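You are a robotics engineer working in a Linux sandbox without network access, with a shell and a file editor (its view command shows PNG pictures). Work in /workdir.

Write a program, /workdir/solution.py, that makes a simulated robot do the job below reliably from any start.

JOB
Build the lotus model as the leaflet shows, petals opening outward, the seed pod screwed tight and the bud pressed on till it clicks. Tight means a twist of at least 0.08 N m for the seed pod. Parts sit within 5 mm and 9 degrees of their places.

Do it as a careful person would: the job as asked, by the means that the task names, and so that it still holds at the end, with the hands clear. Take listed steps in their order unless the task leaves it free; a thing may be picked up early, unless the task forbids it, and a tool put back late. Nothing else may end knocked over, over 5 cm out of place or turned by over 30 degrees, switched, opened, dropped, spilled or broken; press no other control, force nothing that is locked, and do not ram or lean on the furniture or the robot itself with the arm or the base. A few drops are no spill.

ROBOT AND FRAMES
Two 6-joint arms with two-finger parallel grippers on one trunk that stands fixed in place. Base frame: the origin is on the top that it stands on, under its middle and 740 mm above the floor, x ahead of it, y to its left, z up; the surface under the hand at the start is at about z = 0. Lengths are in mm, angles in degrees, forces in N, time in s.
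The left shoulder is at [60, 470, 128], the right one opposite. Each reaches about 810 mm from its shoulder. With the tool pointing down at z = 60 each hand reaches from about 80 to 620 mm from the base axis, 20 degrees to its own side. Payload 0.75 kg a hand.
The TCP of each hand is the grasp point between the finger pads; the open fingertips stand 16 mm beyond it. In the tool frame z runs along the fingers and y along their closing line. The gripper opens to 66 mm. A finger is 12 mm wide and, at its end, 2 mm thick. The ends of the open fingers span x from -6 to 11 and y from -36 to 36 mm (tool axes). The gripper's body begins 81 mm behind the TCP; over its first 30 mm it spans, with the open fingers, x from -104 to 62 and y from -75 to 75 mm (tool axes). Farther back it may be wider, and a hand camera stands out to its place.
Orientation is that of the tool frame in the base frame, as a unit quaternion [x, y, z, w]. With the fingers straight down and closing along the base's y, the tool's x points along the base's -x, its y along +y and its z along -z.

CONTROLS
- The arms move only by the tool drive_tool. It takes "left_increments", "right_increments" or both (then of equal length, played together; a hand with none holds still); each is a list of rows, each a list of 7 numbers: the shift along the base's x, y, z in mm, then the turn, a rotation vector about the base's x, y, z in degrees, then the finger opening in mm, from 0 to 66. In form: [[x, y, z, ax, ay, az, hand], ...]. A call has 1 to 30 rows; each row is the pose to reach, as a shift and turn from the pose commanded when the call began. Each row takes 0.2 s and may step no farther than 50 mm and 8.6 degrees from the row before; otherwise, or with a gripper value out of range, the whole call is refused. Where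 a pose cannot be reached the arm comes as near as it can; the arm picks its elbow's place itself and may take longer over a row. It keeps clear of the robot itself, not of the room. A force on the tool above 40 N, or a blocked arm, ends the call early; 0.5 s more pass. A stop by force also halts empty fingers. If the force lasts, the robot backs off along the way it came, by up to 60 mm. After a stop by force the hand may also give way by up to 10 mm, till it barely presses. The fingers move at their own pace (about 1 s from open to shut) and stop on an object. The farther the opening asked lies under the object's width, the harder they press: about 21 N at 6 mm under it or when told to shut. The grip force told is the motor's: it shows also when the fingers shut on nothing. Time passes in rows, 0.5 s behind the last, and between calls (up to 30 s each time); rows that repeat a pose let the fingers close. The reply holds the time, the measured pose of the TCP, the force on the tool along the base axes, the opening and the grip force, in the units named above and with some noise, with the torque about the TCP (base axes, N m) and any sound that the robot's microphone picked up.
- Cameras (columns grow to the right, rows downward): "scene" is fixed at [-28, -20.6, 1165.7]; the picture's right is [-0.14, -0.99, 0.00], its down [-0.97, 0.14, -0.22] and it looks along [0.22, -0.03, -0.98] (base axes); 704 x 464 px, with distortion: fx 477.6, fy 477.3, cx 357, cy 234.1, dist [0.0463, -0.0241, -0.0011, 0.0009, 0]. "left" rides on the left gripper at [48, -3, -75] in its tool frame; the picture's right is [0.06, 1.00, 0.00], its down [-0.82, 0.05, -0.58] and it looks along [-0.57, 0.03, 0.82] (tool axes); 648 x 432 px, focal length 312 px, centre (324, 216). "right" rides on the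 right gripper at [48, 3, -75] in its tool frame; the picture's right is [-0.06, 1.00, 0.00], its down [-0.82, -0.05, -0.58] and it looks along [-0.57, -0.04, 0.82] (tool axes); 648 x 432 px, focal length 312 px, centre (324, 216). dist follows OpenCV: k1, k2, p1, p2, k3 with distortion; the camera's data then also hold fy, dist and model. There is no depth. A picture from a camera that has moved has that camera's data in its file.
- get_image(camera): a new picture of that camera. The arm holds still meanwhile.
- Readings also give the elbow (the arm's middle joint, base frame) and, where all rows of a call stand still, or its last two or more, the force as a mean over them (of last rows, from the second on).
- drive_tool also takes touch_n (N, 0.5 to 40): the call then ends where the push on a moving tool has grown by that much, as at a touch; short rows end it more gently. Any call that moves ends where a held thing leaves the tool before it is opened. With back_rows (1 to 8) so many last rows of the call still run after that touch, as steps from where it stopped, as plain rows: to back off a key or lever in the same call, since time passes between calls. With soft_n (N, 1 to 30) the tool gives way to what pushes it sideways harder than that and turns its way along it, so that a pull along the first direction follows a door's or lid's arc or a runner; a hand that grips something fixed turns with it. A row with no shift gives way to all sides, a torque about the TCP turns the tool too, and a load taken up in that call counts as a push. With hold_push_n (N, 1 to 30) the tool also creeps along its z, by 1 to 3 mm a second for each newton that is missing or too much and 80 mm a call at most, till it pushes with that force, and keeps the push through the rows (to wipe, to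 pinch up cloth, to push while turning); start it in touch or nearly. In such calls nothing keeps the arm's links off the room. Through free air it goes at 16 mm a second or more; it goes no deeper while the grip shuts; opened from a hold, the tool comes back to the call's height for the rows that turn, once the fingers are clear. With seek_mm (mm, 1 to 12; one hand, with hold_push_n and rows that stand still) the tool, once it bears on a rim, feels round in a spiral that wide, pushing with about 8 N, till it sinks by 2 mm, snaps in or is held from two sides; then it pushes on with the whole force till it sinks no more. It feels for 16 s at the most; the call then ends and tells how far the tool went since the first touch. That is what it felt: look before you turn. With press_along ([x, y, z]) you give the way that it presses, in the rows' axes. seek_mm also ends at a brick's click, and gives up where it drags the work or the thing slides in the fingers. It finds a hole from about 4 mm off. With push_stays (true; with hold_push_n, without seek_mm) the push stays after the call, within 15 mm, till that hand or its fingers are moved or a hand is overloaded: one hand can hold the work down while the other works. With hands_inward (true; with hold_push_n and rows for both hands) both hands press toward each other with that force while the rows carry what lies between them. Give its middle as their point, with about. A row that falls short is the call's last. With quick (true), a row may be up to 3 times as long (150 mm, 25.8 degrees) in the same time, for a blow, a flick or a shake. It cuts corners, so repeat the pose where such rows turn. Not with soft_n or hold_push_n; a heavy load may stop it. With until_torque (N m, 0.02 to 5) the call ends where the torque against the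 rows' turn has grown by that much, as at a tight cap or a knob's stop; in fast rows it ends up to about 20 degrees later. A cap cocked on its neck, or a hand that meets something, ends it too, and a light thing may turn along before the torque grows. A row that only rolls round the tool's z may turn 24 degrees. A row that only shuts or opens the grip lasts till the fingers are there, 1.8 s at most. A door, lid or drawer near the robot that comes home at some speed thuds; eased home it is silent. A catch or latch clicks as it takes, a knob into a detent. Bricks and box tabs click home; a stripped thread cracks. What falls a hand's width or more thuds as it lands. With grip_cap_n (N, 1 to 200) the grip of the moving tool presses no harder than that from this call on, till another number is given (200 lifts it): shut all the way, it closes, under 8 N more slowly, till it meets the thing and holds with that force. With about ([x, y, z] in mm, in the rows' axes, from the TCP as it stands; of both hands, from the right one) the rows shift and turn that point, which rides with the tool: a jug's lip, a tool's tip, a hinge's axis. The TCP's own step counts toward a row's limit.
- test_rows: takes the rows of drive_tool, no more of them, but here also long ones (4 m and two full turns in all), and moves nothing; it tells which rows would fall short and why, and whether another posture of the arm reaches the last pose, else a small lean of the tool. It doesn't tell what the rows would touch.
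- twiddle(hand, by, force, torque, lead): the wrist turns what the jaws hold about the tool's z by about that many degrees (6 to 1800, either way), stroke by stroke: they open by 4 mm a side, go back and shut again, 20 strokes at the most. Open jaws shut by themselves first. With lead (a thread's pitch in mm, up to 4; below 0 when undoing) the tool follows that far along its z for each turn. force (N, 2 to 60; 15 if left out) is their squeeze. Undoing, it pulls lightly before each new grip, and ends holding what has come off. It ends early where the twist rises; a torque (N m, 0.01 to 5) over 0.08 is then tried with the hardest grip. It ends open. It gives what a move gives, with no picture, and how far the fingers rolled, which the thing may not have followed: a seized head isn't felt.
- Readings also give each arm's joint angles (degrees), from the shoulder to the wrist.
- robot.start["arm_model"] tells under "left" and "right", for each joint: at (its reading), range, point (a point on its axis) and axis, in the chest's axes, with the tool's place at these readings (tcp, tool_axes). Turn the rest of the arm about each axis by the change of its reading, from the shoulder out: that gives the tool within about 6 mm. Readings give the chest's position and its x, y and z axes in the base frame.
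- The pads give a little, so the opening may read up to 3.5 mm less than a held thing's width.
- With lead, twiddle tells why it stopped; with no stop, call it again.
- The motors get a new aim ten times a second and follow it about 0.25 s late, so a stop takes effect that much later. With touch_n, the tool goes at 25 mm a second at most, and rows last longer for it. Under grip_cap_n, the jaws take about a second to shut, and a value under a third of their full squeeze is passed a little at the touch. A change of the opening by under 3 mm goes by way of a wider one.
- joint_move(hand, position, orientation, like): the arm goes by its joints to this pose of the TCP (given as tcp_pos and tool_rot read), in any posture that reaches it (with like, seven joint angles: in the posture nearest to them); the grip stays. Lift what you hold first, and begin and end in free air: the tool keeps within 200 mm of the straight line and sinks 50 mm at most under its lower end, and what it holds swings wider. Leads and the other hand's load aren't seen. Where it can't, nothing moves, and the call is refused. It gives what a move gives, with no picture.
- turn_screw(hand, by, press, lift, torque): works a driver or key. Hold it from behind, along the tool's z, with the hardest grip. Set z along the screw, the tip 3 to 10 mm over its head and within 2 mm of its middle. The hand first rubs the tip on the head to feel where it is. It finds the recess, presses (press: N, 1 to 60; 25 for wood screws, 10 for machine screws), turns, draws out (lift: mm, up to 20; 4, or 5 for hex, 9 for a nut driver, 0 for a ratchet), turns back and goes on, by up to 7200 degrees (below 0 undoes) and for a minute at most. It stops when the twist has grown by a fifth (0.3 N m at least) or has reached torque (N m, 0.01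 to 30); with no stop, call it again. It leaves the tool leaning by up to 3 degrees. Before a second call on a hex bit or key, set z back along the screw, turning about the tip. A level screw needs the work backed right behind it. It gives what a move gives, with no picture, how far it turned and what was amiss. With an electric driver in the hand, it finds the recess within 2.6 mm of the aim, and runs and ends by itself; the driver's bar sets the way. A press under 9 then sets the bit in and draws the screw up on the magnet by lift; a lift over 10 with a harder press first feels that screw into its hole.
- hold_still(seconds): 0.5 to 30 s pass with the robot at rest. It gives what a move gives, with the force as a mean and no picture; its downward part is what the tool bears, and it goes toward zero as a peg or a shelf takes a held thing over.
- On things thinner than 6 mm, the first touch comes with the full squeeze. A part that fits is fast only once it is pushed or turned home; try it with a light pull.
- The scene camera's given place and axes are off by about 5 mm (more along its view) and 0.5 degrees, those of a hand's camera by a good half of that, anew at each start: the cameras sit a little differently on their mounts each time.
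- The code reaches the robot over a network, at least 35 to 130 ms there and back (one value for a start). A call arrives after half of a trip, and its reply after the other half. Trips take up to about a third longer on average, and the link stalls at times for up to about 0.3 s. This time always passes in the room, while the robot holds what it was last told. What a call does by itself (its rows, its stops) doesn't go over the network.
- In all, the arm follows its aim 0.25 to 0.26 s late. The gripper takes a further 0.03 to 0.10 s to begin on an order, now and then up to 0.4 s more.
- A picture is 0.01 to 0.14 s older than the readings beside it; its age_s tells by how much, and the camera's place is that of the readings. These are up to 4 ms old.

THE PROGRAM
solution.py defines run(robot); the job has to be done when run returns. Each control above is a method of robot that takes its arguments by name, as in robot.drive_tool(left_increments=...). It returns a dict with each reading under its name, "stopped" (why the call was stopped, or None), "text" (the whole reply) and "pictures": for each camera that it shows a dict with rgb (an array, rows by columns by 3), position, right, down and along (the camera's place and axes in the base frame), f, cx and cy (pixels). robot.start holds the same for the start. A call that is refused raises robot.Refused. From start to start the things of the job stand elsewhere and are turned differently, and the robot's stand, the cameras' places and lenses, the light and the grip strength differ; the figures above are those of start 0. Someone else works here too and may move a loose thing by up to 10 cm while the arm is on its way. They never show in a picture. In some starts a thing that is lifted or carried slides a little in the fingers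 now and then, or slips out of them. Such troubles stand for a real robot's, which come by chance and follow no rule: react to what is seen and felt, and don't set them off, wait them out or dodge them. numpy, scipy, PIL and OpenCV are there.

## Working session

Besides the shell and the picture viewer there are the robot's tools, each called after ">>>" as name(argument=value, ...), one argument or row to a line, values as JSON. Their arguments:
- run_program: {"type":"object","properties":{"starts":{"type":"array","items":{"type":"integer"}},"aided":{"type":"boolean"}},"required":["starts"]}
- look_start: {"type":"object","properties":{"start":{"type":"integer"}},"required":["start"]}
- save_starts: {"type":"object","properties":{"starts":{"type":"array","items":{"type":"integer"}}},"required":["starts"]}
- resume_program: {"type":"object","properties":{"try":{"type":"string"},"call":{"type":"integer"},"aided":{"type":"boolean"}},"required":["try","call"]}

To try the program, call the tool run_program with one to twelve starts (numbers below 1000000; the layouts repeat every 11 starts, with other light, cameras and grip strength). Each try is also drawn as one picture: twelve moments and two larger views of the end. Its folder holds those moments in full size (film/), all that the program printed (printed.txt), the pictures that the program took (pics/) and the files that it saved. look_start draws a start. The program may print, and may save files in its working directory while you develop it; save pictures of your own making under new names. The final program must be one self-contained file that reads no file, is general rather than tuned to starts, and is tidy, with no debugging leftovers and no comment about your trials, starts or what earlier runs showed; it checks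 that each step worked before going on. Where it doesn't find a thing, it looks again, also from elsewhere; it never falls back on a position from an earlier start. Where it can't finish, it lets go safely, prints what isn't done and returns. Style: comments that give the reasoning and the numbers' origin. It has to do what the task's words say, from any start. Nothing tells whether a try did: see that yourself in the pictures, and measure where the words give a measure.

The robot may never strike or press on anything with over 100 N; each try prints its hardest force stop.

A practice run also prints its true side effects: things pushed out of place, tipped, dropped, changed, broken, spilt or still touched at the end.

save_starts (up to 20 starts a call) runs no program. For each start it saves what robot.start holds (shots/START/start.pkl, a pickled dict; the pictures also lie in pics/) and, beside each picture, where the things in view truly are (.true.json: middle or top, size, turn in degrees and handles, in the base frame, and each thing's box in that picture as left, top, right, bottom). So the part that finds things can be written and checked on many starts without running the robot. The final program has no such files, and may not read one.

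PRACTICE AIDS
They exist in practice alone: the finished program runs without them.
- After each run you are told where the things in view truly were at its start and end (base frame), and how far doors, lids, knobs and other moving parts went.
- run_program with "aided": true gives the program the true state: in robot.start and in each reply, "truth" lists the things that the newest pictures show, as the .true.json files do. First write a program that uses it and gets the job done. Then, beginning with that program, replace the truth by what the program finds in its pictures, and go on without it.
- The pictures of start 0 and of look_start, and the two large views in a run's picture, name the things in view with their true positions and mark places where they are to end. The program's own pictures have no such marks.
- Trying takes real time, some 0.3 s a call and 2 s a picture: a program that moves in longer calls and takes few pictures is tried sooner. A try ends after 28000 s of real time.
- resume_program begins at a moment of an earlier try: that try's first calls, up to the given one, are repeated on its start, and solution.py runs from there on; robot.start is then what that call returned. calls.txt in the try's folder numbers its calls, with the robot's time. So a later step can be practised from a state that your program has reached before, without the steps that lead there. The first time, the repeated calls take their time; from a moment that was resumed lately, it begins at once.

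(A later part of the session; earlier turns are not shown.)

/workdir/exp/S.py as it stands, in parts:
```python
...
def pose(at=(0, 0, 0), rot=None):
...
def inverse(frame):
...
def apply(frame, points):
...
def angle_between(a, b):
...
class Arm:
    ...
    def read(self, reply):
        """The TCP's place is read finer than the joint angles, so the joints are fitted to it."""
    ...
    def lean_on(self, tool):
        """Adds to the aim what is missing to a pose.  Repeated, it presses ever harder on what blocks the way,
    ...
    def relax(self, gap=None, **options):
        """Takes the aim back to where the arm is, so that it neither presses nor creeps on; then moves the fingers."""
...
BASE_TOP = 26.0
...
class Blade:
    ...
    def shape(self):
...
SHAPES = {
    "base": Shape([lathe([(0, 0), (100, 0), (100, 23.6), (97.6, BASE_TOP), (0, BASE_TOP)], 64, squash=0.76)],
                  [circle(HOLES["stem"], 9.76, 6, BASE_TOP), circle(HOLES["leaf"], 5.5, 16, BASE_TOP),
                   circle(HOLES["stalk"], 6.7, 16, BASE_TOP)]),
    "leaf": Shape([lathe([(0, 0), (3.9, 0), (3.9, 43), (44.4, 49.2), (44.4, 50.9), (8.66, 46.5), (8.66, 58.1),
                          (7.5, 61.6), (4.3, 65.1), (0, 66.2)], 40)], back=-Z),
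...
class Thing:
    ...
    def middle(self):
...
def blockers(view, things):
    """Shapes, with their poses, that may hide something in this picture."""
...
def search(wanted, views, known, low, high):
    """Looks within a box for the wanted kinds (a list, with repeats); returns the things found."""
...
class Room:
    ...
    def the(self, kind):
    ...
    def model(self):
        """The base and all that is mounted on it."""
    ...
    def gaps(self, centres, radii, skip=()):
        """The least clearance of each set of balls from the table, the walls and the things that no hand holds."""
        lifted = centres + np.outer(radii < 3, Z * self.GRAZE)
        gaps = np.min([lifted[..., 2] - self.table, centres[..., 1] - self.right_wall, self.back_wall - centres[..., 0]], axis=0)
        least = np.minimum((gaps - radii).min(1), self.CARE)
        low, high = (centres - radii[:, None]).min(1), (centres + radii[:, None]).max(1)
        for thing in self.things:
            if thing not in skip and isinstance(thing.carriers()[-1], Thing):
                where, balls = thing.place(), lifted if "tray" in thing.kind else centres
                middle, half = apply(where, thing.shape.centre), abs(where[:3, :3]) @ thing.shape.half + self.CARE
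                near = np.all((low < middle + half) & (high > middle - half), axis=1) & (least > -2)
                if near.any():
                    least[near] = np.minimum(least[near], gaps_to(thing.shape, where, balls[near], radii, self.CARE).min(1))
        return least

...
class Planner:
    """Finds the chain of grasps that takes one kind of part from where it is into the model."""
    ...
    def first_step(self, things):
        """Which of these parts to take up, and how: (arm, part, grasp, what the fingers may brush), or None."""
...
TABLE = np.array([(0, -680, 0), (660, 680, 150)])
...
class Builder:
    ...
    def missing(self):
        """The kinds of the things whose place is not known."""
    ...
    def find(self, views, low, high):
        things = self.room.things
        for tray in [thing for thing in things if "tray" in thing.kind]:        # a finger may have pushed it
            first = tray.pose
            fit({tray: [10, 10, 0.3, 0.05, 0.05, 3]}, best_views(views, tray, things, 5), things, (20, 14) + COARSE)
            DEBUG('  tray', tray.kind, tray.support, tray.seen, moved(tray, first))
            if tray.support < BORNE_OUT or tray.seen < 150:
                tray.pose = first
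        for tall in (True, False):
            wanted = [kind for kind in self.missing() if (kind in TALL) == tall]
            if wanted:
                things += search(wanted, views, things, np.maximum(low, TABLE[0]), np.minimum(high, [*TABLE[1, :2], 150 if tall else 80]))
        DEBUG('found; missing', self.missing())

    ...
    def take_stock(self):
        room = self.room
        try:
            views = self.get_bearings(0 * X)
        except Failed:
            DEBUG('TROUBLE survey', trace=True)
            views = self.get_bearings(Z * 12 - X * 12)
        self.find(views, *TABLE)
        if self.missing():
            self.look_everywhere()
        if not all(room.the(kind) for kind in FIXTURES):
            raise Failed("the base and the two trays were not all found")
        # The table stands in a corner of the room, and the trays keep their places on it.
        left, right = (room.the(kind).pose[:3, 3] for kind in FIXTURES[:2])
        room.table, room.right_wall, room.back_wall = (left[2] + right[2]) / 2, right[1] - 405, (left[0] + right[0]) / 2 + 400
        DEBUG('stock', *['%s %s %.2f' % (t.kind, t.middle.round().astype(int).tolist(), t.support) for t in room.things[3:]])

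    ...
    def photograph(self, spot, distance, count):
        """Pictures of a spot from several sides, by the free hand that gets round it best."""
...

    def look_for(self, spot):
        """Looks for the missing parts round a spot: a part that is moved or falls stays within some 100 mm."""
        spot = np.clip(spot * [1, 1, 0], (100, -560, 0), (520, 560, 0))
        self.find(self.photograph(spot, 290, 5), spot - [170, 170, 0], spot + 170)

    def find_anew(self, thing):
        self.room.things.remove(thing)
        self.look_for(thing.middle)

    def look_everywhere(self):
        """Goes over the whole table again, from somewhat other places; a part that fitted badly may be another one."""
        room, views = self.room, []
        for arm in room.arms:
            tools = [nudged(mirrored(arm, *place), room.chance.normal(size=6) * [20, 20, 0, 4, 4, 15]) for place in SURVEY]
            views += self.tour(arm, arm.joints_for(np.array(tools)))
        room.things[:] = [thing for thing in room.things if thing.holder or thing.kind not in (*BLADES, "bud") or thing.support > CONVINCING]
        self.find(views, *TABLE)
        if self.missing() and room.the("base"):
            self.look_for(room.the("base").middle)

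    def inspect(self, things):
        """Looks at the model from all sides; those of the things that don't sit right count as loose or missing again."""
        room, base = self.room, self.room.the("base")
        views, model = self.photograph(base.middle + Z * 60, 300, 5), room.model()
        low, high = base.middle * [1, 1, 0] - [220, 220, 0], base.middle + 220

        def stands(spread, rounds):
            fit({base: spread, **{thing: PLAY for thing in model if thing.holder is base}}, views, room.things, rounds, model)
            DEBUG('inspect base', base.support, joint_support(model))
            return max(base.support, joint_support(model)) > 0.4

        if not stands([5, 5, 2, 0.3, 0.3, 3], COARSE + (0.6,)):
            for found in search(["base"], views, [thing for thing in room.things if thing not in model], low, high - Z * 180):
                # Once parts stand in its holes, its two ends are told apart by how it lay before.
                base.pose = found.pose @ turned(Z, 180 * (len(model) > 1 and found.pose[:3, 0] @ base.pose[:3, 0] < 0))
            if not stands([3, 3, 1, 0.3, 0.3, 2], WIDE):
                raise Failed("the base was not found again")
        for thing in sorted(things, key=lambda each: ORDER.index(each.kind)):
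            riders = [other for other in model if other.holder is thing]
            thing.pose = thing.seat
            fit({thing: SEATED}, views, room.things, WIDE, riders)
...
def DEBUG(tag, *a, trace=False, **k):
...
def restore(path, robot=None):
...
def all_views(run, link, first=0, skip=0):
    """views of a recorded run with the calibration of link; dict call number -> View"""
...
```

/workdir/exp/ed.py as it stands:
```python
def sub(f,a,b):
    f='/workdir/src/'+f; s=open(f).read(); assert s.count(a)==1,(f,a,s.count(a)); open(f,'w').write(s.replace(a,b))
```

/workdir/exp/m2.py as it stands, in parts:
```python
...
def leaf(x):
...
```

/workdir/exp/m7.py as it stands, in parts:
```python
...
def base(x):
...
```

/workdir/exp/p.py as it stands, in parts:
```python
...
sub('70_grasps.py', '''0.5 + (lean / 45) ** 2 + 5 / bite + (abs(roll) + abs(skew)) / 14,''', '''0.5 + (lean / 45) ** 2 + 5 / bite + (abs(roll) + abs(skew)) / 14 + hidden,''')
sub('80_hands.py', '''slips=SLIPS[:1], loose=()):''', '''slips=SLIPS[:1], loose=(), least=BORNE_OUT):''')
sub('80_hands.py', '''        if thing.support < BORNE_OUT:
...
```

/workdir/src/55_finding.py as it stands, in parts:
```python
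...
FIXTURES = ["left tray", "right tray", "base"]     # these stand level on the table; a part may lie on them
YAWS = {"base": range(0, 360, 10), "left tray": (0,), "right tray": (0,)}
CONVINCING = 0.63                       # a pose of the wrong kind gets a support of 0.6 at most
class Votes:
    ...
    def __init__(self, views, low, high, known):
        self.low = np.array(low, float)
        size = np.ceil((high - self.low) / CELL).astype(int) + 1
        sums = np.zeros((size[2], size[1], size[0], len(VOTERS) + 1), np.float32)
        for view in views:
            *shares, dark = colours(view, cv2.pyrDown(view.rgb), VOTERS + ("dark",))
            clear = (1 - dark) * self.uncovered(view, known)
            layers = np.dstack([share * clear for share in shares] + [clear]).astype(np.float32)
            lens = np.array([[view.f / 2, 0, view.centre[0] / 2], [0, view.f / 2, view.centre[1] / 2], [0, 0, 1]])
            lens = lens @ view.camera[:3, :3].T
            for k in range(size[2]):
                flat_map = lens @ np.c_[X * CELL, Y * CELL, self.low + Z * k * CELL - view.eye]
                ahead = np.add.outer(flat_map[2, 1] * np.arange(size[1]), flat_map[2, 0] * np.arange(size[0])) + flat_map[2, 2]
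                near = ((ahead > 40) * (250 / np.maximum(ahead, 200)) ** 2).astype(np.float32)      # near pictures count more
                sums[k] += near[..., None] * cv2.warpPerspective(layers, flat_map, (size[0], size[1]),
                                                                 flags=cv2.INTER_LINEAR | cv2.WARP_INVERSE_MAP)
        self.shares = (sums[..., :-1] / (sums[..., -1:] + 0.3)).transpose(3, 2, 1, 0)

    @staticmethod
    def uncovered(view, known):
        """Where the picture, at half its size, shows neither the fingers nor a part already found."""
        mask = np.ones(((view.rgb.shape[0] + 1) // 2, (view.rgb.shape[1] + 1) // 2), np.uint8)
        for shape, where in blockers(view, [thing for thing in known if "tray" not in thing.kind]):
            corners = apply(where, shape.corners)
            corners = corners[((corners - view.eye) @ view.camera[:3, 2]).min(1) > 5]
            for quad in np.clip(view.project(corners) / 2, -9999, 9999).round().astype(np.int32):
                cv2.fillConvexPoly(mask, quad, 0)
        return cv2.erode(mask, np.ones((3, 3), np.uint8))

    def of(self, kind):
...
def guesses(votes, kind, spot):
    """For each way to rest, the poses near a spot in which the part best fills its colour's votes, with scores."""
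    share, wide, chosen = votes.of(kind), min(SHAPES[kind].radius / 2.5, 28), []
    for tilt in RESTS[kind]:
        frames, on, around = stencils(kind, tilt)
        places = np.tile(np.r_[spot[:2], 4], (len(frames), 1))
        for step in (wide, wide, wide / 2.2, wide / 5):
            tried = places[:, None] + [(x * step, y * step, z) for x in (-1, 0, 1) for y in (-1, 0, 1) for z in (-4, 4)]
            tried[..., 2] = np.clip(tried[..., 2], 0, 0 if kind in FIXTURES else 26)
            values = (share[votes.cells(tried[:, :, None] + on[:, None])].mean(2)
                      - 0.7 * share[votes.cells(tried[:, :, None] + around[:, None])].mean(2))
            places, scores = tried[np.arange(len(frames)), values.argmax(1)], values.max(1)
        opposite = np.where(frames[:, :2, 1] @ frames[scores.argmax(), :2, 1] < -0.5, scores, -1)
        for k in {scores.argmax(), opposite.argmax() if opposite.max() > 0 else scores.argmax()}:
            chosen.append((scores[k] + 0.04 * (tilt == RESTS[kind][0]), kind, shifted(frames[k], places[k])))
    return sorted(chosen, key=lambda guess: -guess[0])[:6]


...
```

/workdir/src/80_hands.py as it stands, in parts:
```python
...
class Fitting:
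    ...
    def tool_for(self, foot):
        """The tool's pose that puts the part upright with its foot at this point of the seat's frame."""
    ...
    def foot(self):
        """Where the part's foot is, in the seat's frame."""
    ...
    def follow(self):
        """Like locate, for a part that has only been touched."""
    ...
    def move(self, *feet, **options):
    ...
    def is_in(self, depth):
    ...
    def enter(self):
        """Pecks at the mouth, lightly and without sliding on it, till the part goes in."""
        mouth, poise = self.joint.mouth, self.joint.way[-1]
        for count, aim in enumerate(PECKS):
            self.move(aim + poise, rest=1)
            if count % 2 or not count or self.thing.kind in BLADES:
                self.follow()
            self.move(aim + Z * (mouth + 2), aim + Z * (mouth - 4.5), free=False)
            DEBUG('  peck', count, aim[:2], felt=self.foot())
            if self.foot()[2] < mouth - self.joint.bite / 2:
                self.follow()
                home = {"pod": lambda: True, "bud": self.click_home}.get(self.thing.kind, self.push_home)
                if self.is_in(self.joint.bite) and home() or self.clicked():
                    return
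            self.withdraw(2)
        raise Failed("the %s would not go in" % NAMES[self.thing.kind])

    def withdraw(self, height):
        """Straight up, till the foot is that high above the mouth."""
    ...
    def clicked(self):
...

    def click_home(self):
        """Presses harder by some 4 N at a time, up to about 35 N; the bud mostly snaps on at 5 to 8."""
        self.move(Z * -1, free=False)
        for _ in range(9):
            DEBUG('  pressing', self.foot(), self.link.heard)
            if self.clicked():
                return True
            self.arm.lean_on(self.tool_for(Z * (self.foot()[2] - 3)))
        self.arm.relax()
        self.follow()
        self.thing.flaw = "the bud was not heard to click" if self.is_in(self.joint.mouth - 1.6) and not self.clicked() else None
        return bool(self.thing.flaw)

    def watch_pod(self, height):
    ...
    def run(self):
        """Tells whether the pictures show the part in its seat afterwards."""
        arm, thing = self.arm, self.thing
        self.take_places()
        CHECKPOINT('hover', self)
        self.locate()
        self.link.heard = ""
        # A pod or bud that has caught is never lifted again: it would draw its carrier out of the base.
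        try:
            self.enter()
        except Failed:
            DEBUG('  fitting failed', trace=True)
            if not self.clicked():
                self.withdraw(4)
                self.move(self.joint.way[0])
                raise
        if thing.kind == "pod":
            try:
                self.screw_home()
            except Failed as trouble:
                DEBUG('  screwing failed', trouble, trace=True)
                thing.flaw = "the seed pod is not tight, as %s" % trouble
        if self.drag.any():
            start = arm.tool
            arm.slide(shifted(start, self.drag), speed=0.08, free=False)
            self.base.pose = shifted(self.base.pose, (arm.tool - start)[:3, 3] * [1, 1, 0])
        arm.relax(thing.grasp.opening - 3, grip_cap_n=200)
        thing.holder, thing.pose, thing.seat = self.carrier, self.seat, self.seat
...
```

View /tmp/m.png

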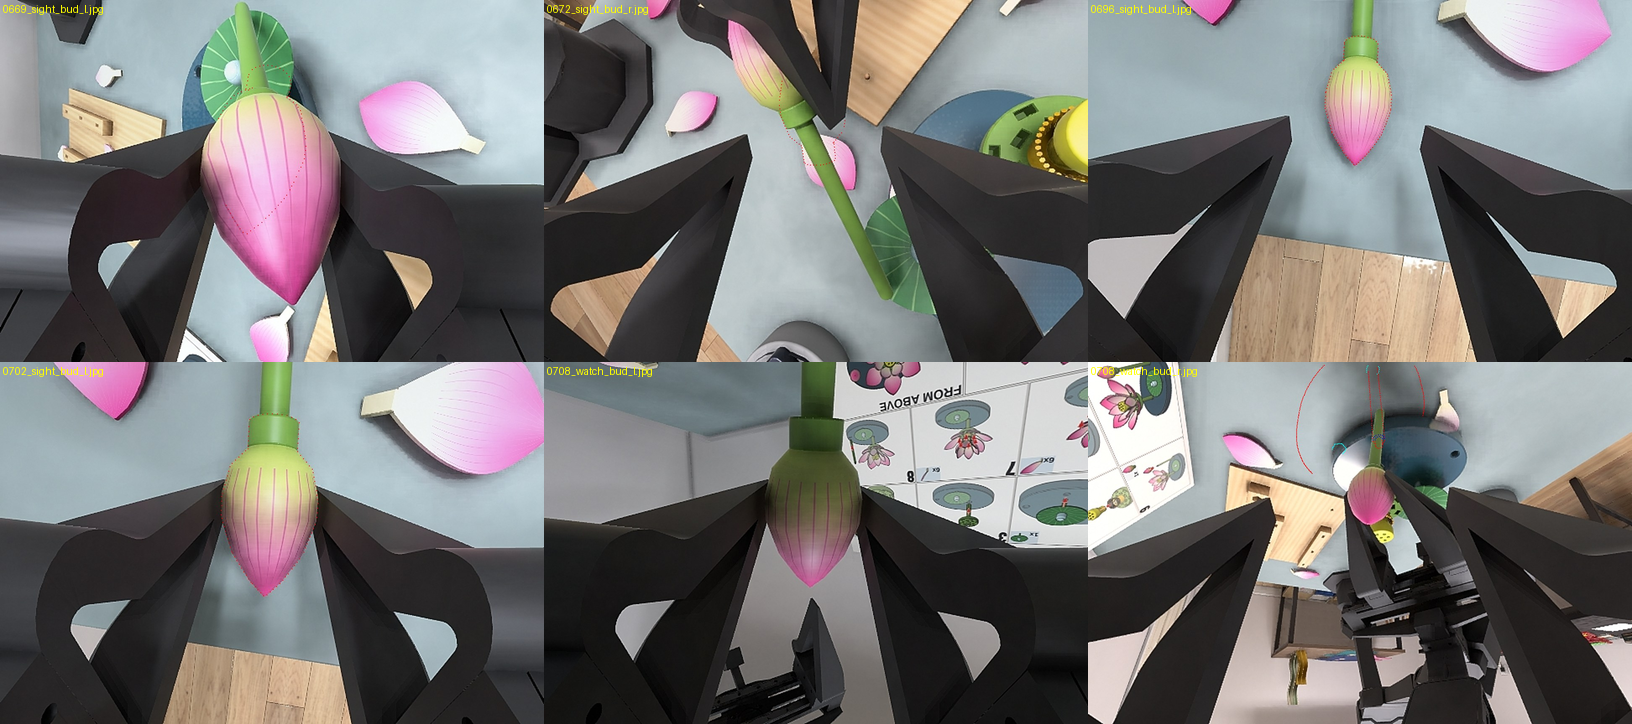

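```bash
cd /workdir/exp
python3 - <<'E'
from ed import sub
sub('80_hands.py','''                if self.is_in(self.joint.bite) and home() or self.clicked():
                    return''','''                if self.is_in(self.joint.bite) and home() or self.caught():
                    return''')
sub('80_hands.py','''    def click_home(self):
        """Presses harder by some 4 N at a time, up to about 35 N; the bud mostly snaps on at 5 to 8."""
        self.move(Z * -1, free=False)
        for _ in range(9):
            DEBUG('  pressing', self.foot(), self.link.heard)
            if self.clicked():
                return True
            self.arm.lean_on(self.tool_for(Z * (self.foot()[2] - 3)))
        self.arm.relax()
        self.follow()
        self.thing.flaw = "the bud was not heard to click" if self.is_in(self.joint.mouth - 1.6) and not self.clicked() else None
        return bool(self.thing.flaw)
''','''    def caught(self):
        """The microphone may miss a click, so a bud that is over half way down its peg may be fast as well."""
        return self.clicked() or self.thing.kind == "bud" and self.is_in(self.joint.mouth / 2)

    def click_home(self):
        """Presses harder by 1 to 4 N at a time, up to 25 N; the bud mostly snaps on at 5 to 10."""
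        reply = self.move(Z * -1, free=False)
        for _ in range(16):
            DEBUG('  pressing', self.foot(), reply[self.arm.name + "_contact_force"], self.link.heard)
            if self.clicked() or reply[self.arm.name + "_contact_force"][2] > 25:
                break
            reply = self.arm.lean_on(self.tool_for(Z * (self.foot()[2] - 3)))
        return self.caught()
''')
sub('80_hands.py','''        # A pod or bud that has caught is never lifted again: it would draw its carrier out of the base.
        try:
            self.enter()
        except Failed:
            DEBUG('  fitting failed', trace=True)
            if not self.clicked():
                self.withdraw(4)
                self.move(self.joint.way[0])
                raise
''','''        # A pod or bud that has caught is never lifted again: it would draw its carrier out of the base.
        # And a part that can't be lifted out is let go where it is, as carrying it off would drag the model.
        try:
            self.enter()
        except Failed:
            DEBUG('  fitting failed', trace=True)
            if not self.caught():
                with contextlib.suppress(Failed):
                    self.withdraw(4)
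                    self.move(self.joint.way[0])
                if not self.is_in(0):
                    raise
        if thing.kind == "bud" and not self.clicked():
            thing.flaw = "the bud is pressed on but was not heard to click"
''')
E
grep -n "flaw" ../src/*.py; cat ../src/50_seeing.py
```

```text
../src/50_seeing.py:57:        self.flaw = None                       # what is amiss with it there
../src/80_hands.py:388:            thing.flaw = "the bud is pressed on but was not heard to click"
../src/80_hands.py:394:                thing.flaw = "the seed pod is not tight, as %s" % trouble
../src/90_job.py:135:                    thing.flaw = "the %s sits askew or too high" % NAMES[thing.kind]
../src/90_job.py:254:    faults += [thing.flaw for thing in builder.mounted() if thing.flaw]


# ---------------------------------------------------------------- colours and edges

def table_colour(views):
    """The table's colour to this camera.  It is the commonest greyish one, and serves as its white."""
    pixels = np.concatenate([view.rgb[5:130:5, ::5].reshape(-1, 3) for view in views]).astype(float)
    red, green, blue = np.log(pixels + 5).T
    greyish = (abs(red - green + 0.06) < 0.17) & (abs(blue - green) < 0.2) & (abs(pixels.max(1) - 142) < 98)
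    return np.median(pixels[greyish], axis=0)


def view_white(view):
    """The table's colour in this picture: the exposure changes from one picture to the next."""
    if view.white is None:
        red, green, blue = np.log(view.rgb[::6, ::6].reshape(-1, 3) / view.arm.white + 0.05).T
        table = (abs(red - green) < 0.05) & (abs(blue - green) < 0.05) & (green > -0.7)
        level = np.percentile(green[table], 60) if table.sum() > 200 else 0.05
        view.white = (view.arm.white * (math.exp(level) - 0.05)).astype(np.float32)
    return view.white


def colours(view, rgb, names):
    """How much these pixels look like each named colour, from 0 to 1.

    The measures are logarithms of ratios to the table's colour, which shade changes little.  Each ramp
    runs between what the table or the wood shows and what the parts show.
    """
    red, green, blue = np.moveaxis(np.log(rgb / view_white(view) + np.float32(0.05)), -1, 0)
    warm, cold = red - green, blue - green
    rules = {
        "petal": lambda: ramp(warm + cold + 0.3 * np.minimum(red, blue), 0.08, 0.17) * ramp(cold, -0.2, -0.1),
        "cream": lambda: ramp(blue, -0.1, 0.15) * ramp(warm, -0.03, 0.04),
        "pale": lambda: ramp(warm, 0, 0.06) * ramp(cold, -0.36, -0.26) * ramp(green, -1.7, -1.3),
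        "green": lambda: ramp(warm + cold, -0.25, -0.5) * ramp(warm, 0.02, -0.1) * ramp(cold, -0.05, -0.2),
        "yellow": lambda: ramp(warm + cold, -0.2, -0.4) * ramp(warm, -0.1, -0.02) * ramp(cold, -0.35, -0.6),
        "blue": lambda: ramp(cold - warm, 0.08, 0.25),
        "wood": lambda: ramp(warm - cold, 0.15, 0.3) * ramp(abs(warm + cold + 0.1), 0.45, 0.25),
        "dark": lambda: ramp(green, -0.6, -0.8) * ramp(abs(warm - cold), 0.25, 0.15) * ramp(warm + cold, -0.4, -0.2)}
    return [rules[name]() for name in names]


PAINT = {"base": ["blue"], "leaf": ["green"], "stem": ["green"], "stalk": ["green"], "ring": ["yellow"],
         "pod": ["yellow"], "bud": ["petal", "green", "yellow"], "large": ["petal"], "small": ["petal"],
         "left tray": ["wood"], "right tray": ["wood"], "leaflet": ["cream", "petal"]}
CREAM = 26                             # up to this height a petal is cream, not pink


class Thing:
    """A part or a fixture.  Its pose is given in the frame of its holder: an arm, another part or none."""

    def __init__(self, kind, where, holder=None):
        self.kind, self.shape, self.pose, self.holder = kind, SHAPES[kind], where, holder
        self.support, self.seen = 0.0, 0       # how well the latest pictures bore it out, and how much they showed
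        self.grasp = None                      # how a hand holds it
        self.seat = None                       # where it belongs on its carrier, once it is mounted
        self.flaw = None                       # what is amiss with it there

    @property
    def middle(self):
        return apply(self.place(), self.shape.centre)

    def place(self, view=None):
        """Its pose in the base frame, now or when the picture was taken."""
        return self.pose if self.holder is None else self.holder.place(view) @ self.pose

    def carriers(self):
        """Itself and whatever it moves with."""
        if isinstance(self.holder, Thing):
            return [self] + self.holder.carriers()
        return [self, self.holder] if self.holder else [self]

    def pass_to(self, holder):
        where = self.place()
        self.pose, self.holder, self.seat = where if holder is None else inverse(holder.place()) @ where, holder, None

    def pivot(self):
        """The point about which it is apt to turn, in its holder's frame: the fingertips, its seat or its middle."""
        if isinstance(self.holder, Arm):
            return FINGERTIPS
        return apply(self.pose, self.shape.centre) if self.seat is None else self.seat[:3, 3] + Z * 8


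def blockers(view, things):
    """Shapes, with their poses, that may hide something in this picture."""
    hands = [(fingers(round(opening)), view.tools[arm]) for arm, (_, opening) in view.hands.items()]
    return hands + [(thing.shape, thing.place(view)) for thing in things]


def unhidden(eye, points, shapes):
    shown = np.ones(len(points), bool)
    rays = unit(points - eye)
    for shape, where in shapes:
        middle = apply(where, shape.centre) - eye
        near = shown & (middle @ middle - np.maximum(rays @ middle, 0) ** 2 < shape.radius ** 2)
        if near.any():
            back = inverse(where)
            shown[near] = ~shape.hides(apply(back, eye), apply(back, points[near]))
    return shown


class Edges:
    """The likeliest edges in a picture near a thing's outline, three for each point of it."""

    def __init__(self, view, thing, where, shapes, reach):
        kind, shape = thing.kind, thing.shape
        scale = view.f / norm(apply(where, shape.centre) - view.eye)
        points, across, sort = shape.outline(apply(inverse(where), view.eye), max(3.0 / scale, shape.radius / 28))
        points, across = apply(where, points), across @ where[:3, :3].T
        kept = view.frames(points)
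        nearer = points + 2 * unit(view.eye - points)
        margin = across * 2 / scale                # an edge right beside a blocker can't be told from the blocker's
        kept[kept] = unhidden(view.eye, np.vstack([(nearer + margin)[kept], (nearer - margin)[kept]]), shapes).reshape(2, -1).all(0)
        self.points, self.across, self.sort = points[kept], across[kept], sort[kept]
        self.count = int(kept.sum())
        if not self.count:
            return
        pixels = view.project(self.points)
        along = unit(view.project(self.points + 0.1 * np.cross(self.across, unit(self.points - view.eye))) - pixels)
        normal = along[:, ::-1] * [1, -1]
        self.scale = ((view.project(self.points + 0.1 * self.across) - pixels) * normal).sum(1) / 0.1
        normal *= np.sign(self.scale)[:, None]
        self.scale = np.abs(self.scale)
        self.reach = max(2.0, reach * float(np.median(self.scale)))
        step = max(0.5, self.reach / 12)
        steps = np.arange(-round(self.reach / step) - 6, round(self.reach / step) + 7) * step
        line = pixels[:, None] + steps[:, None] * normal[:, None]
        rgb = sum(view.sample(line + k * along[:, None]).astype(np.float32) for k in (-1, 0, 1)) / 3
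        own = np.minimum(np.sum(colours(view, rgb, PAINT[kind]), axis=0), 1)
        if kind in BLADES:
            pale = apply(inverse(where), self.points)[:, 2] < CREAM
            own[pale] = np.maximum(own[pale], colours(view, rgb[pale], ["cream"])[0])
            if thing.holder:                # its shaded side is greyish: too common a colour to search by, but fit to follow
                own = np.maximum(own, 0.7 * colours(view, rgb, ["pale"])[0])
        rgb /= view_white(view)
        shades = np.dstack([rgb.mean(2), rgb[..., 0] - rgb[..., 1], rgb[..., 2] - rgb[..., 1]])
        slope = (2 * (shades[:, 6:-4] - shades[:, 4:-6]) + 1.5 * (shades[:, 7:-3] - shades[:, 3:-7])) / (10 * step)
        steep = np.linalg.norm(slope, axis=2)
        before, here, after = steep[:, :-2], steep[:, 1:-1], steep[:, 2:]
        inside, outside = (own[:, :-12] + own[:, 2:-10]) / 2, (own[:, 10:-2] + own[:, 12:]) / 2
        # Off a contour the part's colour ends; into a hole it gets darker.
        fitting = np.choose(self.sort[:, None], [(0.1 + 0.9 * inside) * (1 - (0.8 if reach > 2 else 0.5) * outside), 0.1 + 0.4 * inside,
                                                 np.where(slope[:, 1:-1, 0] < 0, 1.0, 0.25)])
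        weight = ((here > before) & (here >= after)) * fitting * here ** 2 / (here ** 2 + (0.02 / step) ** 2)
        offset = steps[6:-6] + step * 0.5 * (before - after) / np.minimum(before - 2 * here + after, -1e-6)
        best = np.argsort(-weight, axis=1)[:, :3]
        self.weights, self.offsets = np.take_along_axis(weight, best, 1), np.take_along_axis(offset, best, 1)

    def nearest(self, moved, spread):
        """For an outline that has moved so far (px): where each point's edge lies, and how sure that is."""
        chance = self.weights * np.exp(-0.5 * ((self.offsets - moved[:, None]) / spread) ** 2)
        total = chance.sum(1)
        return (chance * self.offsets).sum(1) / (total + 1e-9), total / (total + 0.1)

    def borne_out(self, moved):
        """For each point of the contour and the holes, how well an edge meets it, from 0 to 1."""
        spread = np.maximum(0.45 + 0.1 * self.scale[:, None], 0.22 * self.reach)
        met = np.minimum(self.weights / 0.35, 1) * np.exp(-0.5 * ((self.offsets - moved[:, None]) / spread) ** 2)
        return met.max(1)[self.sort != 1]


COARSE, FINE = (9, 6, 4, 2.5, 1.5, 1), (2.5, 1.5, 1, 0.6)      # mm searched to each side, round by round


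def fit(spreads, views, others, rounds=FINE, riders=(), loose=()):
    """Moves things till their outlines, and those of the `riders` on them, lie on the edges in the pictures.

    `spreads` gives, per thing, how far its pose may be off, or off its seat: x, y, z in mm, and turns in degrees
    about its pivot.  Each camera may be a little off too, those in `loose` by more.  Sets each thing's `support`,
    the share of its contour that the pictures bear out, and `seen`, the count of contour points in view.
    """
    things = list(spreads)
    drawn, size = things + [rider for rider in riders if rider not in things], 6 * len(things)
    firsts = [thing.pose if thing.seat is None else thing.seat for thing in things]
    pivots = [thing.pivot() for thing in things]
    prior = 1 / np.concatenate([spreads[thing] for thing in things]
                               + [[2.0 if view in loose else 0.25] * 3 for view in views]) ** 2
    so_far = np.concatenate([twist_between(pose(pivot), thing.pose @ inverse(first) @ pose(pivot))
                             for thing, first, pivot in zip(things, firsts, pivots)] + [view.shift for view in views])
    for reach in rounds:
        found, shifts = [], so_far[size:].reshape(-1, 3)
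        for k, view in enumerate(views):
            for thing in drawn:
                stands = view.arm not in thing.carriers()           # else it keeps its place before this camera
                shapes = blockers(view, [other for other in dict.fromkeys([*others, *drawn]) if other is not thing])
                edges = Edges(view, thing, shifted(thing.place(view), stands * shifts[k]), shapes, reach)
                if not edges.count:
                    continue
                effect = np.zeros((edges.count, len(prior)))
                effect[:, size + 3 * k:size + 3 * k + 3] = stands * edges.across
                for i, mover in enumerate(things):
                    if mover in thing.carriers():
                        frame = mover.holder.place(view) if mover.holder else np.eye(4)
                        axes, lever = frame[:3, :3], edges.points - apply(frame, pivots[i] + so_far[6 * i:6 * i + 3])
                        effect[:, 6 * i:6 * i + 6] = np.c_[edges.across @ axes, np.cross(lever, edges.across) @ axes * RAD]
                found.append((thing, edges, effect * edges.scale[:, None]))
        step = np.zeros(len(prior))
        for narrowing in (0.6, 0.45, 0.35, 0.28):
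            normal, target = np.diag(prior), -prior * so_far
            for _, edges, effect in found:
                spread = edges.reach * narrowing
                offset, sure = edges.nearest(effect @ step, spread)
                weighted = effect.T * sure / (0.5 + spread ** 2) / max(1, reach)       # far edges err together
                normal, target = normal + weighted @ effect, target + weighted @ offset
            step = np.linalg.solve(normal, target)
        so_far = so_far + step
        for i, thing in enumerate(things):
            thing.pose = turned_about(firsts[i], pivots[i], so_far[6 * i:6 * i + 6])
    for view, shift in zip(views, so_far[size:].reshape(-1, 3)):
        view.shift = shift * (view in loose)
    for thing in drawn:
        borne = np.concatenate([edges.borne_out(effect @ step) for owner, edges, effect in found if owner is thing] + [[]])
        thing.seen, thing.support = len(borne), float(borne.sum() / max(len(borne), 40))
    DEBUG_FIT(things, views, normal, shifts)


def joint_support(things):
    """The share of all their contours that the latest fit bore out."""
    return sum(thing.support * max(thing.seen, 40) for thing in things) / max(sum(thing.seen for thing in things), 40)


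def best_views(views, thing, others, count):
    """The pictures that show the most of a thing."""
    def worth(view):
        points = apply(thing.place(view), thing.shape.probes)
        points = points[view.frames(points)]
        if len(points) < 3:
            return 0
        points += (view.eye - points) * 0.01
        return unhidden(view.eye, points, blockers(view, [other for other in others if other is not thing])).sum() ** 2 / norm(points.mean(0) - view.eye) ** 1.5
    worths = np.array([worth(view) for view in views])
    return [views[k] for k in np.argsort(-worths)[:count] if worths[k] > 0.12 * worths.max()]
```

```bash
cd /workdir/exp; python3 - <<'E'
from ed import sub
sub('55_finding.py','''            clear = (1 - dark) * self.uncovered(view, known)''','''            clear = (1 - dark) * self.uncovered(view, [thing for thing in known if not self.beneath(thing)])''')
sub('55_finding.py','''    @staticmethod
    def uncovered(view, known):''','''    def beneath(self, thing):
        """Whether a part in this box may lie on the thing, which is then mere background."""
        return "tray" in thing.kind or self.low[2] >= LEDGES.get(thing.kind, np.inf)

    @staticmethod
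    def uncovered(view, known):''')
sub('55_finding.py','''blockers(view, [thing for thing in known if "tray" not in thing.kind]):''','''blockers(view, known):''')
sub('55_finding.py','''YAWS = {''','''LEDGES = {"base": BASE_TOP, "leaf": 52.0}           # the heights of these two in the model, where a part may come to lie
YAWS = {''')
sub('55_finding.py','''    share, wide, chosen = votes.of(kind), min(SHAPES[kind].radius / 2.5, 28), []
''','''    share, floor, wide, chosen = votes.of(kind), votes.low[2], min(SHAPES[kind].radius / 2.5, 28), []
''')
sub('55_finding.py','''np.r_[spot[:2], 4]''','''np.r_[spot[:2], floor + 4]''')
sub('55_finding.py','''np.clip(tried[..., 2], 0, 0 if kind in FIXTURES else 26)''','''np.clip(tried[..., 2], floor, 0 if kind in FIXTURES else floor + 26)''')
E
grep -n "credit" ../src/*.py; for s in 77 78 80 81 82 87; do echo == $s; grep -E "DROP|REFOUND|missing|TROUBLE" ../runs/020_start$s/log.txt | cut -c1-130 | awk 'NR<40' | tail -22 | head -14; done; cat d7.py
```

```text
../src/55_finding.py:106:def credit(thing):
../src/55_finding.py:119:        options = sorted(options, key=lambda thing: -credit(thing))[:kept]
../src/55_finding.py:120:        DEBUG_FIND('    options', *['%s %.2f' % (thing.kind, credit(thing)) for thing in options])
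../src/55_finding.py:121:        options = [thing for thing in options if credit(thing) >= credit(options[0]) - 0.2]
../src/55_finding.py:129:    while options and not any(credit(thing) > CONVINCING for thing in rivals):
../src/55_finding.py:157:        for thing, cell in sorted(candidates, key=lambda candidate: -credit(candidate[0])):
../src/55_finding.py:159:            if thing.kind in wanted and credit(thing) > least and shares[cell] > 0.1 and not twice:
== 77
 271   467 TROUBLE dropped where=travel:2647 < take_places:2055 < run:2214 < mount:2423 < build:2458
 285   488 found; missing ['pod']
 285   488 REFOUND
 357   616 found; missing ['pod']
 367   635 found; missing ['pod']
 367   635 TROUBLE the seed pod was not found where=mount:2412 < build:2458
 442   769 found; missing ['pod']
 452   790 found; missing ['pod']
 452   790 TROUBLE the seed pod was not found where=mount:2412 < build:2458
 528   921 found; missing ['pod']
 538   940 found; missing ['pod']
 538   940 TROUBLE the seed pod was not found where=mount:2412 < build:2458
 612  1064 found; missing ['pod']
 622  1084 found; missing ['pod']
== 78
 381   689 found; missing ['ring']
 381   689 TROUBLE the stamen ring was not found where=mount:2412 < build:2458
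 446   802 found; missing ['ring']
 458   827 found; missing ['ring']
 458   827 TROUBLE the stamen ring was not found where=mount:2412 < build:2458
 522   940 found; missing ['ring']
 534   965 found; missing ['ring']
 534   965 TROUBLE the stamen ring was not found where=mount:2412 < build:2458
 608  1094 found; missing ['ring']
 620  1119 found; missing ['ring']
 620  1119 TROUBLE the stamen ring was not found where=mount:2412 < build:2458
 694  1247 found; missing ['ring']
 706  1272 found; missing ['ring']
 706  1272 TROUBLE the stamen ring was not found where=mount:2412 < build:2458
== 80
 378   690 found; missing ['ring']
 390   716 found; missing ['ring']
 390   716 TROUBLE the stamen ring was not found where=mount:2412 < build:2458
 461   839 found; missing ['ring']
 473   865 found; missing ['ring']
 473   865 TROUBLE the stamen ring was not found where=mount:2412 < build:2458
 547   992 found; missing ['ring']
 558  1017 found; missing ['ring']
 558  1017 TROUBLE the stamen ring was not found where=mount:2412 < build:2458
 631  1144 found; missing ['ring']
 643  1170 found; missing ['ring']
 643  1170 TROUBLE the stamen ring was not found where=mount:2412 < build:2458
 717  1297 found; missing ['ring']
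 729  1323 found; missing ['ring']
== 81
 265   438 TROUBLE dropped where=travel:2647 < take_places:2055 < run:2214 < mount:2423 < build:2458
 279   458 found; missing ['pod']
 279   458 REFOUND
 350   584 found; missing ['pod']
 361   607 found; missing ['pod']
 361   607 TROUBLE the seed pod was not found where=mount:2412 < build:2458
 435   738 found; missing ['pod']
 446   761 found; missing ['pod']
 446   761 TROUBLE the seed pod was not found where=mount:2412 < build:2458
 521   890 found; missing ['pod']
 532   913 found; missing ['pod']
 532   913 TROUBLE the seed pod was not found where=mount:2412 < build:2458
 607  1038 found; missing ['pod']
 618  1060 found; missing ['pod']
== 82
 493   917 found; missing ['leaf']
 504   943 found; missing ['leaf']
 504   943 TROUBLE the leaf was not found where=mount:2412 < build:2458
 577  1066 found; missing ['leaf']
 588  1092 found; missing ['leaf']
 588  1092 TROUBLE the leaf was not found where=mount:2412 < build:2458
 663  1229 found; missing ['leaf']
 674  1256 found; missing ['leaf']
 674  1256 TROUBLE the leaf was not found where=mount:2412 < build:2458
 747  1381 found; missing ['leaf']
 758  1406 found; missing ['leaf']
 758  1406 TROUBLE the leaf was not found where=mount:2412 < build:2458
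 828  1525 found; missing ['leaf']
 839  1551 found; missing ['leaf']
== 87
 388   687 found; missing ['ring']
 388   687 TROUBLE the stamen ring was not found where=mount:2412 < build:2458
 455   800 found; missing []
 518   900 DROP pod [320.  93. 225.]
 520   903 TROUBLE dropped where=travel:2647 < take_places:2055 < run:2214 < mount:2423 < build:2458
 534   925 found; missing []
 534   925 REFOUND pod [177.  97.  13.] 0.88 t71
 710  1279 DROP stalk [ 398. -105.  126.]
 712  1282 TROUBLE dropped where=travel:2647 < take_places:2055 < run:2214 < mount:2423 < build:2458
 726  1302 found; missing []
 726  1302 REFOUND stalk [ 399. -104.   70.] 0.90 t0
 765  1360 DROP bud [359. -63. 216.]
 767  1362 TROUBLE dropped where=travel:2647 < take_places:2055 < run:2214 < mount:2423 < build:2458
 781  1380 found; missing ['bud']
# python3 d7.py run... : redo the first search on the survey of a full run
from g4 import *
import S,glob,time
verbose=len(sys.argv)==2
S.VERBOSE=verbose
if not verbose: S.DEBUG=lambda *a,**k:0
def first_views(run):
    f=sorted(glob.glob('/workdir/runs/%s/ck/*before_leaf.ck'%run))[0]; B=restore(f)
    start,g=records(run); V=[]
    for a in B.link.arms: a.read(start)
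    for n,(name,kw,r) in enumerate(g,1):
        if 'left_tcp_pos' in r:
            for a in B.link.arms: a.read(r)
        if name=='get_image':
            a=B.link.arms[HANDS.index(kw['camera'])]; V.append(View(a,unpack(r)['pictures'][a.name]))
        if n>=71: break
    return B,V
if __name__=='__main__':
  for run in sys.argv[1:]:
    B,V=first_views(run); room=B.room; was=[t for t in room.things if t.kind not in ['pole','foot','leaflet']]
    room.things[:]=[t for t in room.things if t not in was]
    t0=time.process_time(); B.find(V,*TABLE); now=[t for t in room.things if t.kind not in ['pole','foot','leaflet']]
    print(run,len(V),'%.0fs'%(time.process_time()-t0),B.missing(),*['%s %s %.2f t%.0f'%(t.kind,t.middle.round().astype(int).tolist(),t.support,angle_between(t.pose[:3,2],Z)) for t in now if verbose or t.support<.6 or t.kind=='bud' or not any(o.kind==t.kind and norm(o.middle-t.middle)<3 for o in was)])
    if verbose: pickle.dump((B,V),open('/tmp/d7.pkl','wb'))
    if verbose:
        for t in now:
            if t.kind in BLADES: print(t.kind,t.middle.round(),'up in part frame',t.pose[2,:3].round(2), 'tilt', np.degrees(np.arctan2(-t.pose[2,0],t.pose[2,2])).round())
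```

```bash
cd /workdir/exp; python3 - <<'E'
from ed import sub
sub('90_job.py','''                things += search(wanted, views, things, np.maximum(low, TABLE[0]), np.minimum(high, [*TABLE[1, :2], 150 if tall else 80]))''',
'''                top = low[2] + (150 if tall else 80)
                things += search(wanted, views, things, np.maximum(low, TABLE[0]), np.minimum(high, [*TABLE[1, :2], top]))''')
sub('90_job.py','''    def look_for(self, spot):
        """Looks for the missing parts round a spot: a part that is moved or falls stays within some 100 mm."""
        spot = np.clip(spot * [1, 1, 0], (100, -560, 0), (520, 560, 0))
        self.find(self.photograph(spot, 290, 5), spot - [170, 170, 0], spot + 170)
''','''    def look_for(self, spot):
        """Looks for the missing parts round a spot: a part that is moved or falls stays within some 100 mm."""
        spot = np.clip(spot * [1, 1, 0], (100, -560, 0), (520, 560, 0))
        self.find(self.photograph(spot, 290, 5), spot - [170, 170, 0], spot + 170)

    def find_at_model(self, views):
        """Looks for the missing parts round the model, and then on its base and its leaf."""
        spot = self.room.the("base").middle * [1, 1, 0]
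        for floor, reach in zip([0, *LEDGES.values()], (220, 130, 130)):
            if self.missing():
                self.find(views, spot + [-reach, -reach, floor], spot + reach)
''')
sub('90_job.py','''            self.look_for(room.the("base").middle)
''','''            self.find_at_model(self.photograph(room.the("base").middle + Z * 30, 280, 7))
''')
sub('90_job.py','''        low, high = base.middle * [1, 1, 0] - [220, 220, 0], base.middle + 220

''','''
''')
sub('90_job.py','''            for found in search(["base"], views, [thing for thing in room.things if thing not in model], low, high - Z * 180):''',
'''            spot, others = base.middle * [1, 1, 0], [thing for thing in room.things if thing not in model]
            for found in search(["base"], views, others, spot - [220, 220, 0], spot + [220, 220, 53]):''')
sub('90_job.py','''        if self.missing():
            self.find(views, low, high)
''','''        self.find_at_model(views)
''')
sub('60_room.py','''lifted if "tray" in thing.kind else centres''','''lifted if thing.kind in FIXTURES else centres''')
E
cd ..; python3 build.py; cd exp; cat > ledge.py <<'E'
import sys,glob,time; sys.path.insert(0,'/workdir/exp')
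from S import *
import S
S.VERBOSE=len(sys.argv)==2
for run in sys.argv[1:]:
    L=open('/workdir/runs/%s/log.txt'%run).read().splitlines()
    n=[int(l.split()[0]) for l in L if 'was not found' in l][-1 if run.endswith('87') else 0]
    cks=sorted(glob.glob('/workdir/runs/%s/ck/*before*'%run)); ck=[c for c in cks if int(c.split('/')[-1][:4])>=n][0]
    B=restore(ck); V=all_views(run,B.link,0,n-12); V=[v for k,v in V.items() if k<=n][-5:]
    print(run,n,B.missing(),len(V)); was=list(B.room.things); t0=time.process_time()
    B.find_at_model(V); base=B.room.the('base')
    for t in B.room.things:
        if t not in was:
            print('   ',t.kind,t.middle.round(),'in base',apply(inverse(base.pose),t.middle).round(),'%.2f'%t.support,'tilt %.0f'%angle_between(t.pose[:3,2],Z),'lowest %.1f'%apply(t.pose,t.shape.corners)[...,2].min(),'%.0fs'%(time.process_time()-t0))
            st=Planner(B.room,t.kind).first_step([t]); print('    step',st and (st[0].name,st[2].name))
E
export OMP_NUM_THREADS=1 OPENBLAS_NUM_THREADS=1; time python3 ledge.py 020_start77 020_start78 020_start80 020_start81 020_start82 020_start87
```

```text
020_start77 367 ['pod'] 5
   tray right tray 0.71 210 [ 0.  -0.  -0.1  0.  -0.   0. ]
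   tray left tray 0.77 310 [ 0. -0.  0. -0.  0.  0.]
 found; missing ['pod']
   tray right tray 0.71 209 [ 0. -0. -0.  0. -0. -0.]
   tray left tray 0.77 310 [-0. -0.  0.  0.  0.  0.]
 found; missing []
    pod [266. -87.  41.] in base [55.  9. 42.] 0.88 tilt 1 lowest 25.4 1s
 plan right [266. -87.  41.] round 0 0 0 cost=0.44 brushed=0
    step ('right', 'round 0 0 0')
020_start78 297 ['ring'] 5
   tray right tray 0.74 346 [-0.   0.1  0.1  0.  -0.   0. ]
   tray left tray 0.83 199 [ 0.   0.1 -0.1  0.   0.   0. ]
 found; missing ['ring']
   tray right tray 0.74 347 [ 0.   0.1  0.1  0.  -0.   0. ]
   tray left tray 0.83 199 [ 0.   0.1 -0.1  0.   0.   0. ]
 found; missing []
    ring [311.   4.  69.] in base [ 42. -12.  70.] 0.73 tilt 74 lowest 54.4 1s
 plan right [311.   4.  69.] round 0 30 0 cost=1.02 brushed=0
    step ('right', 'round 0 30 0')
020_start80 390 ['ring'] 5
   tray right tray 0.7 457 [-0.   0.   0.1 -0.  -0.  -0. ]
   tray left tray 0.68 190 [ 0.   0.1 -0.1  0.  -0.   0. ]
 found; missing ['ring']
   tray right tray 0.7 455 [-0. -0.  0. -0. -0. -0.]
   tray left tray 0.68 191 [ 0.   0.1 -0.1  0.  -0.   0. ]
 found; missing []
    ring [288.   9.  67.] in base [32. -8. 69.] 0.62 tilt 6 lowest 53.4 1s
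 plan left [288.   9.  67.] round 0 0 0 cost=0.13 brushed=0
    step ('left', 'round 0 0 0')
020_start81 361 ['pod'] 5
   tray right tray 0.68 408 [-0.   0.1  0.1 -0.   0.  -0. ]
   tray left tray 0.74 250 [-0.   0.   0.1  0.  -0.   0. ]
 found; missing ['pod']
   tray right tray 0.68 409 [ 0.  0.  0. -0.  0. -0.]
   tray left tray 0.73 251 [-0.  0.  0.  0. -0.  0.]
 found; missing ['pod']
   tray right tray 0.68 409 [ 0.  0.  0. -0.  0. -0.]
   tray left tray 0.73 251 [-0.   0.1  0.   0.  -0.   0. ]
 found; missing []
    pod [360. 111.  70.] in base [ 15. -33.  70.] 0.81 tilt 9 lowest 52.9 1s
 plan left [360. 111.  70.] round 0 0 0 cost=0.26 brushed=0
    step ('left', 'round 0 0 0')
020_start82 178 ['leaf'] 5
   tray left tray 0.75 252 [-0.  -0.   0.1  0.  -0.   0. ]
   tray right tray 0.69 392 [ 0.  -0.  -0.1  0.   0.  -0. ]
 found; missing ['leaf']
   tray left tray 0.75 252 [-0.  -0.   0.1  0.  -0.   0. ]
   tray right tray 0.69 392 [ 0. -0. -0.  0.  0. -0.]
 found; missing []
    leaf [280.  66.  51.] in base [-6. 29. 50.] 0.72 tilt 49 lowest 26.0 2s
 plan left [280.  66.  51.] round 0 0 0 cost=0.0 brushed=0
    step ('left', 'round 0 0 0')Traceback (most recent call last):
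  File "/workdir/exp/ledge.py", line 8, in <module>
    cks=sorted(glob.glob('/workdir/runs/%s/ck/*before*'%run)); ck=[c for c in cks if int(c.split('/')[-1][:4])>=n][0]
                                                                  ~~~~~~~~~~~~~~~~~~~~~~~~~~~~~~~~~~~~~~~~~~~~~~~~^^^
IndexError: list index out of range

real	0m36.877s
user	0m34.848s
sys	0m1.959s
```

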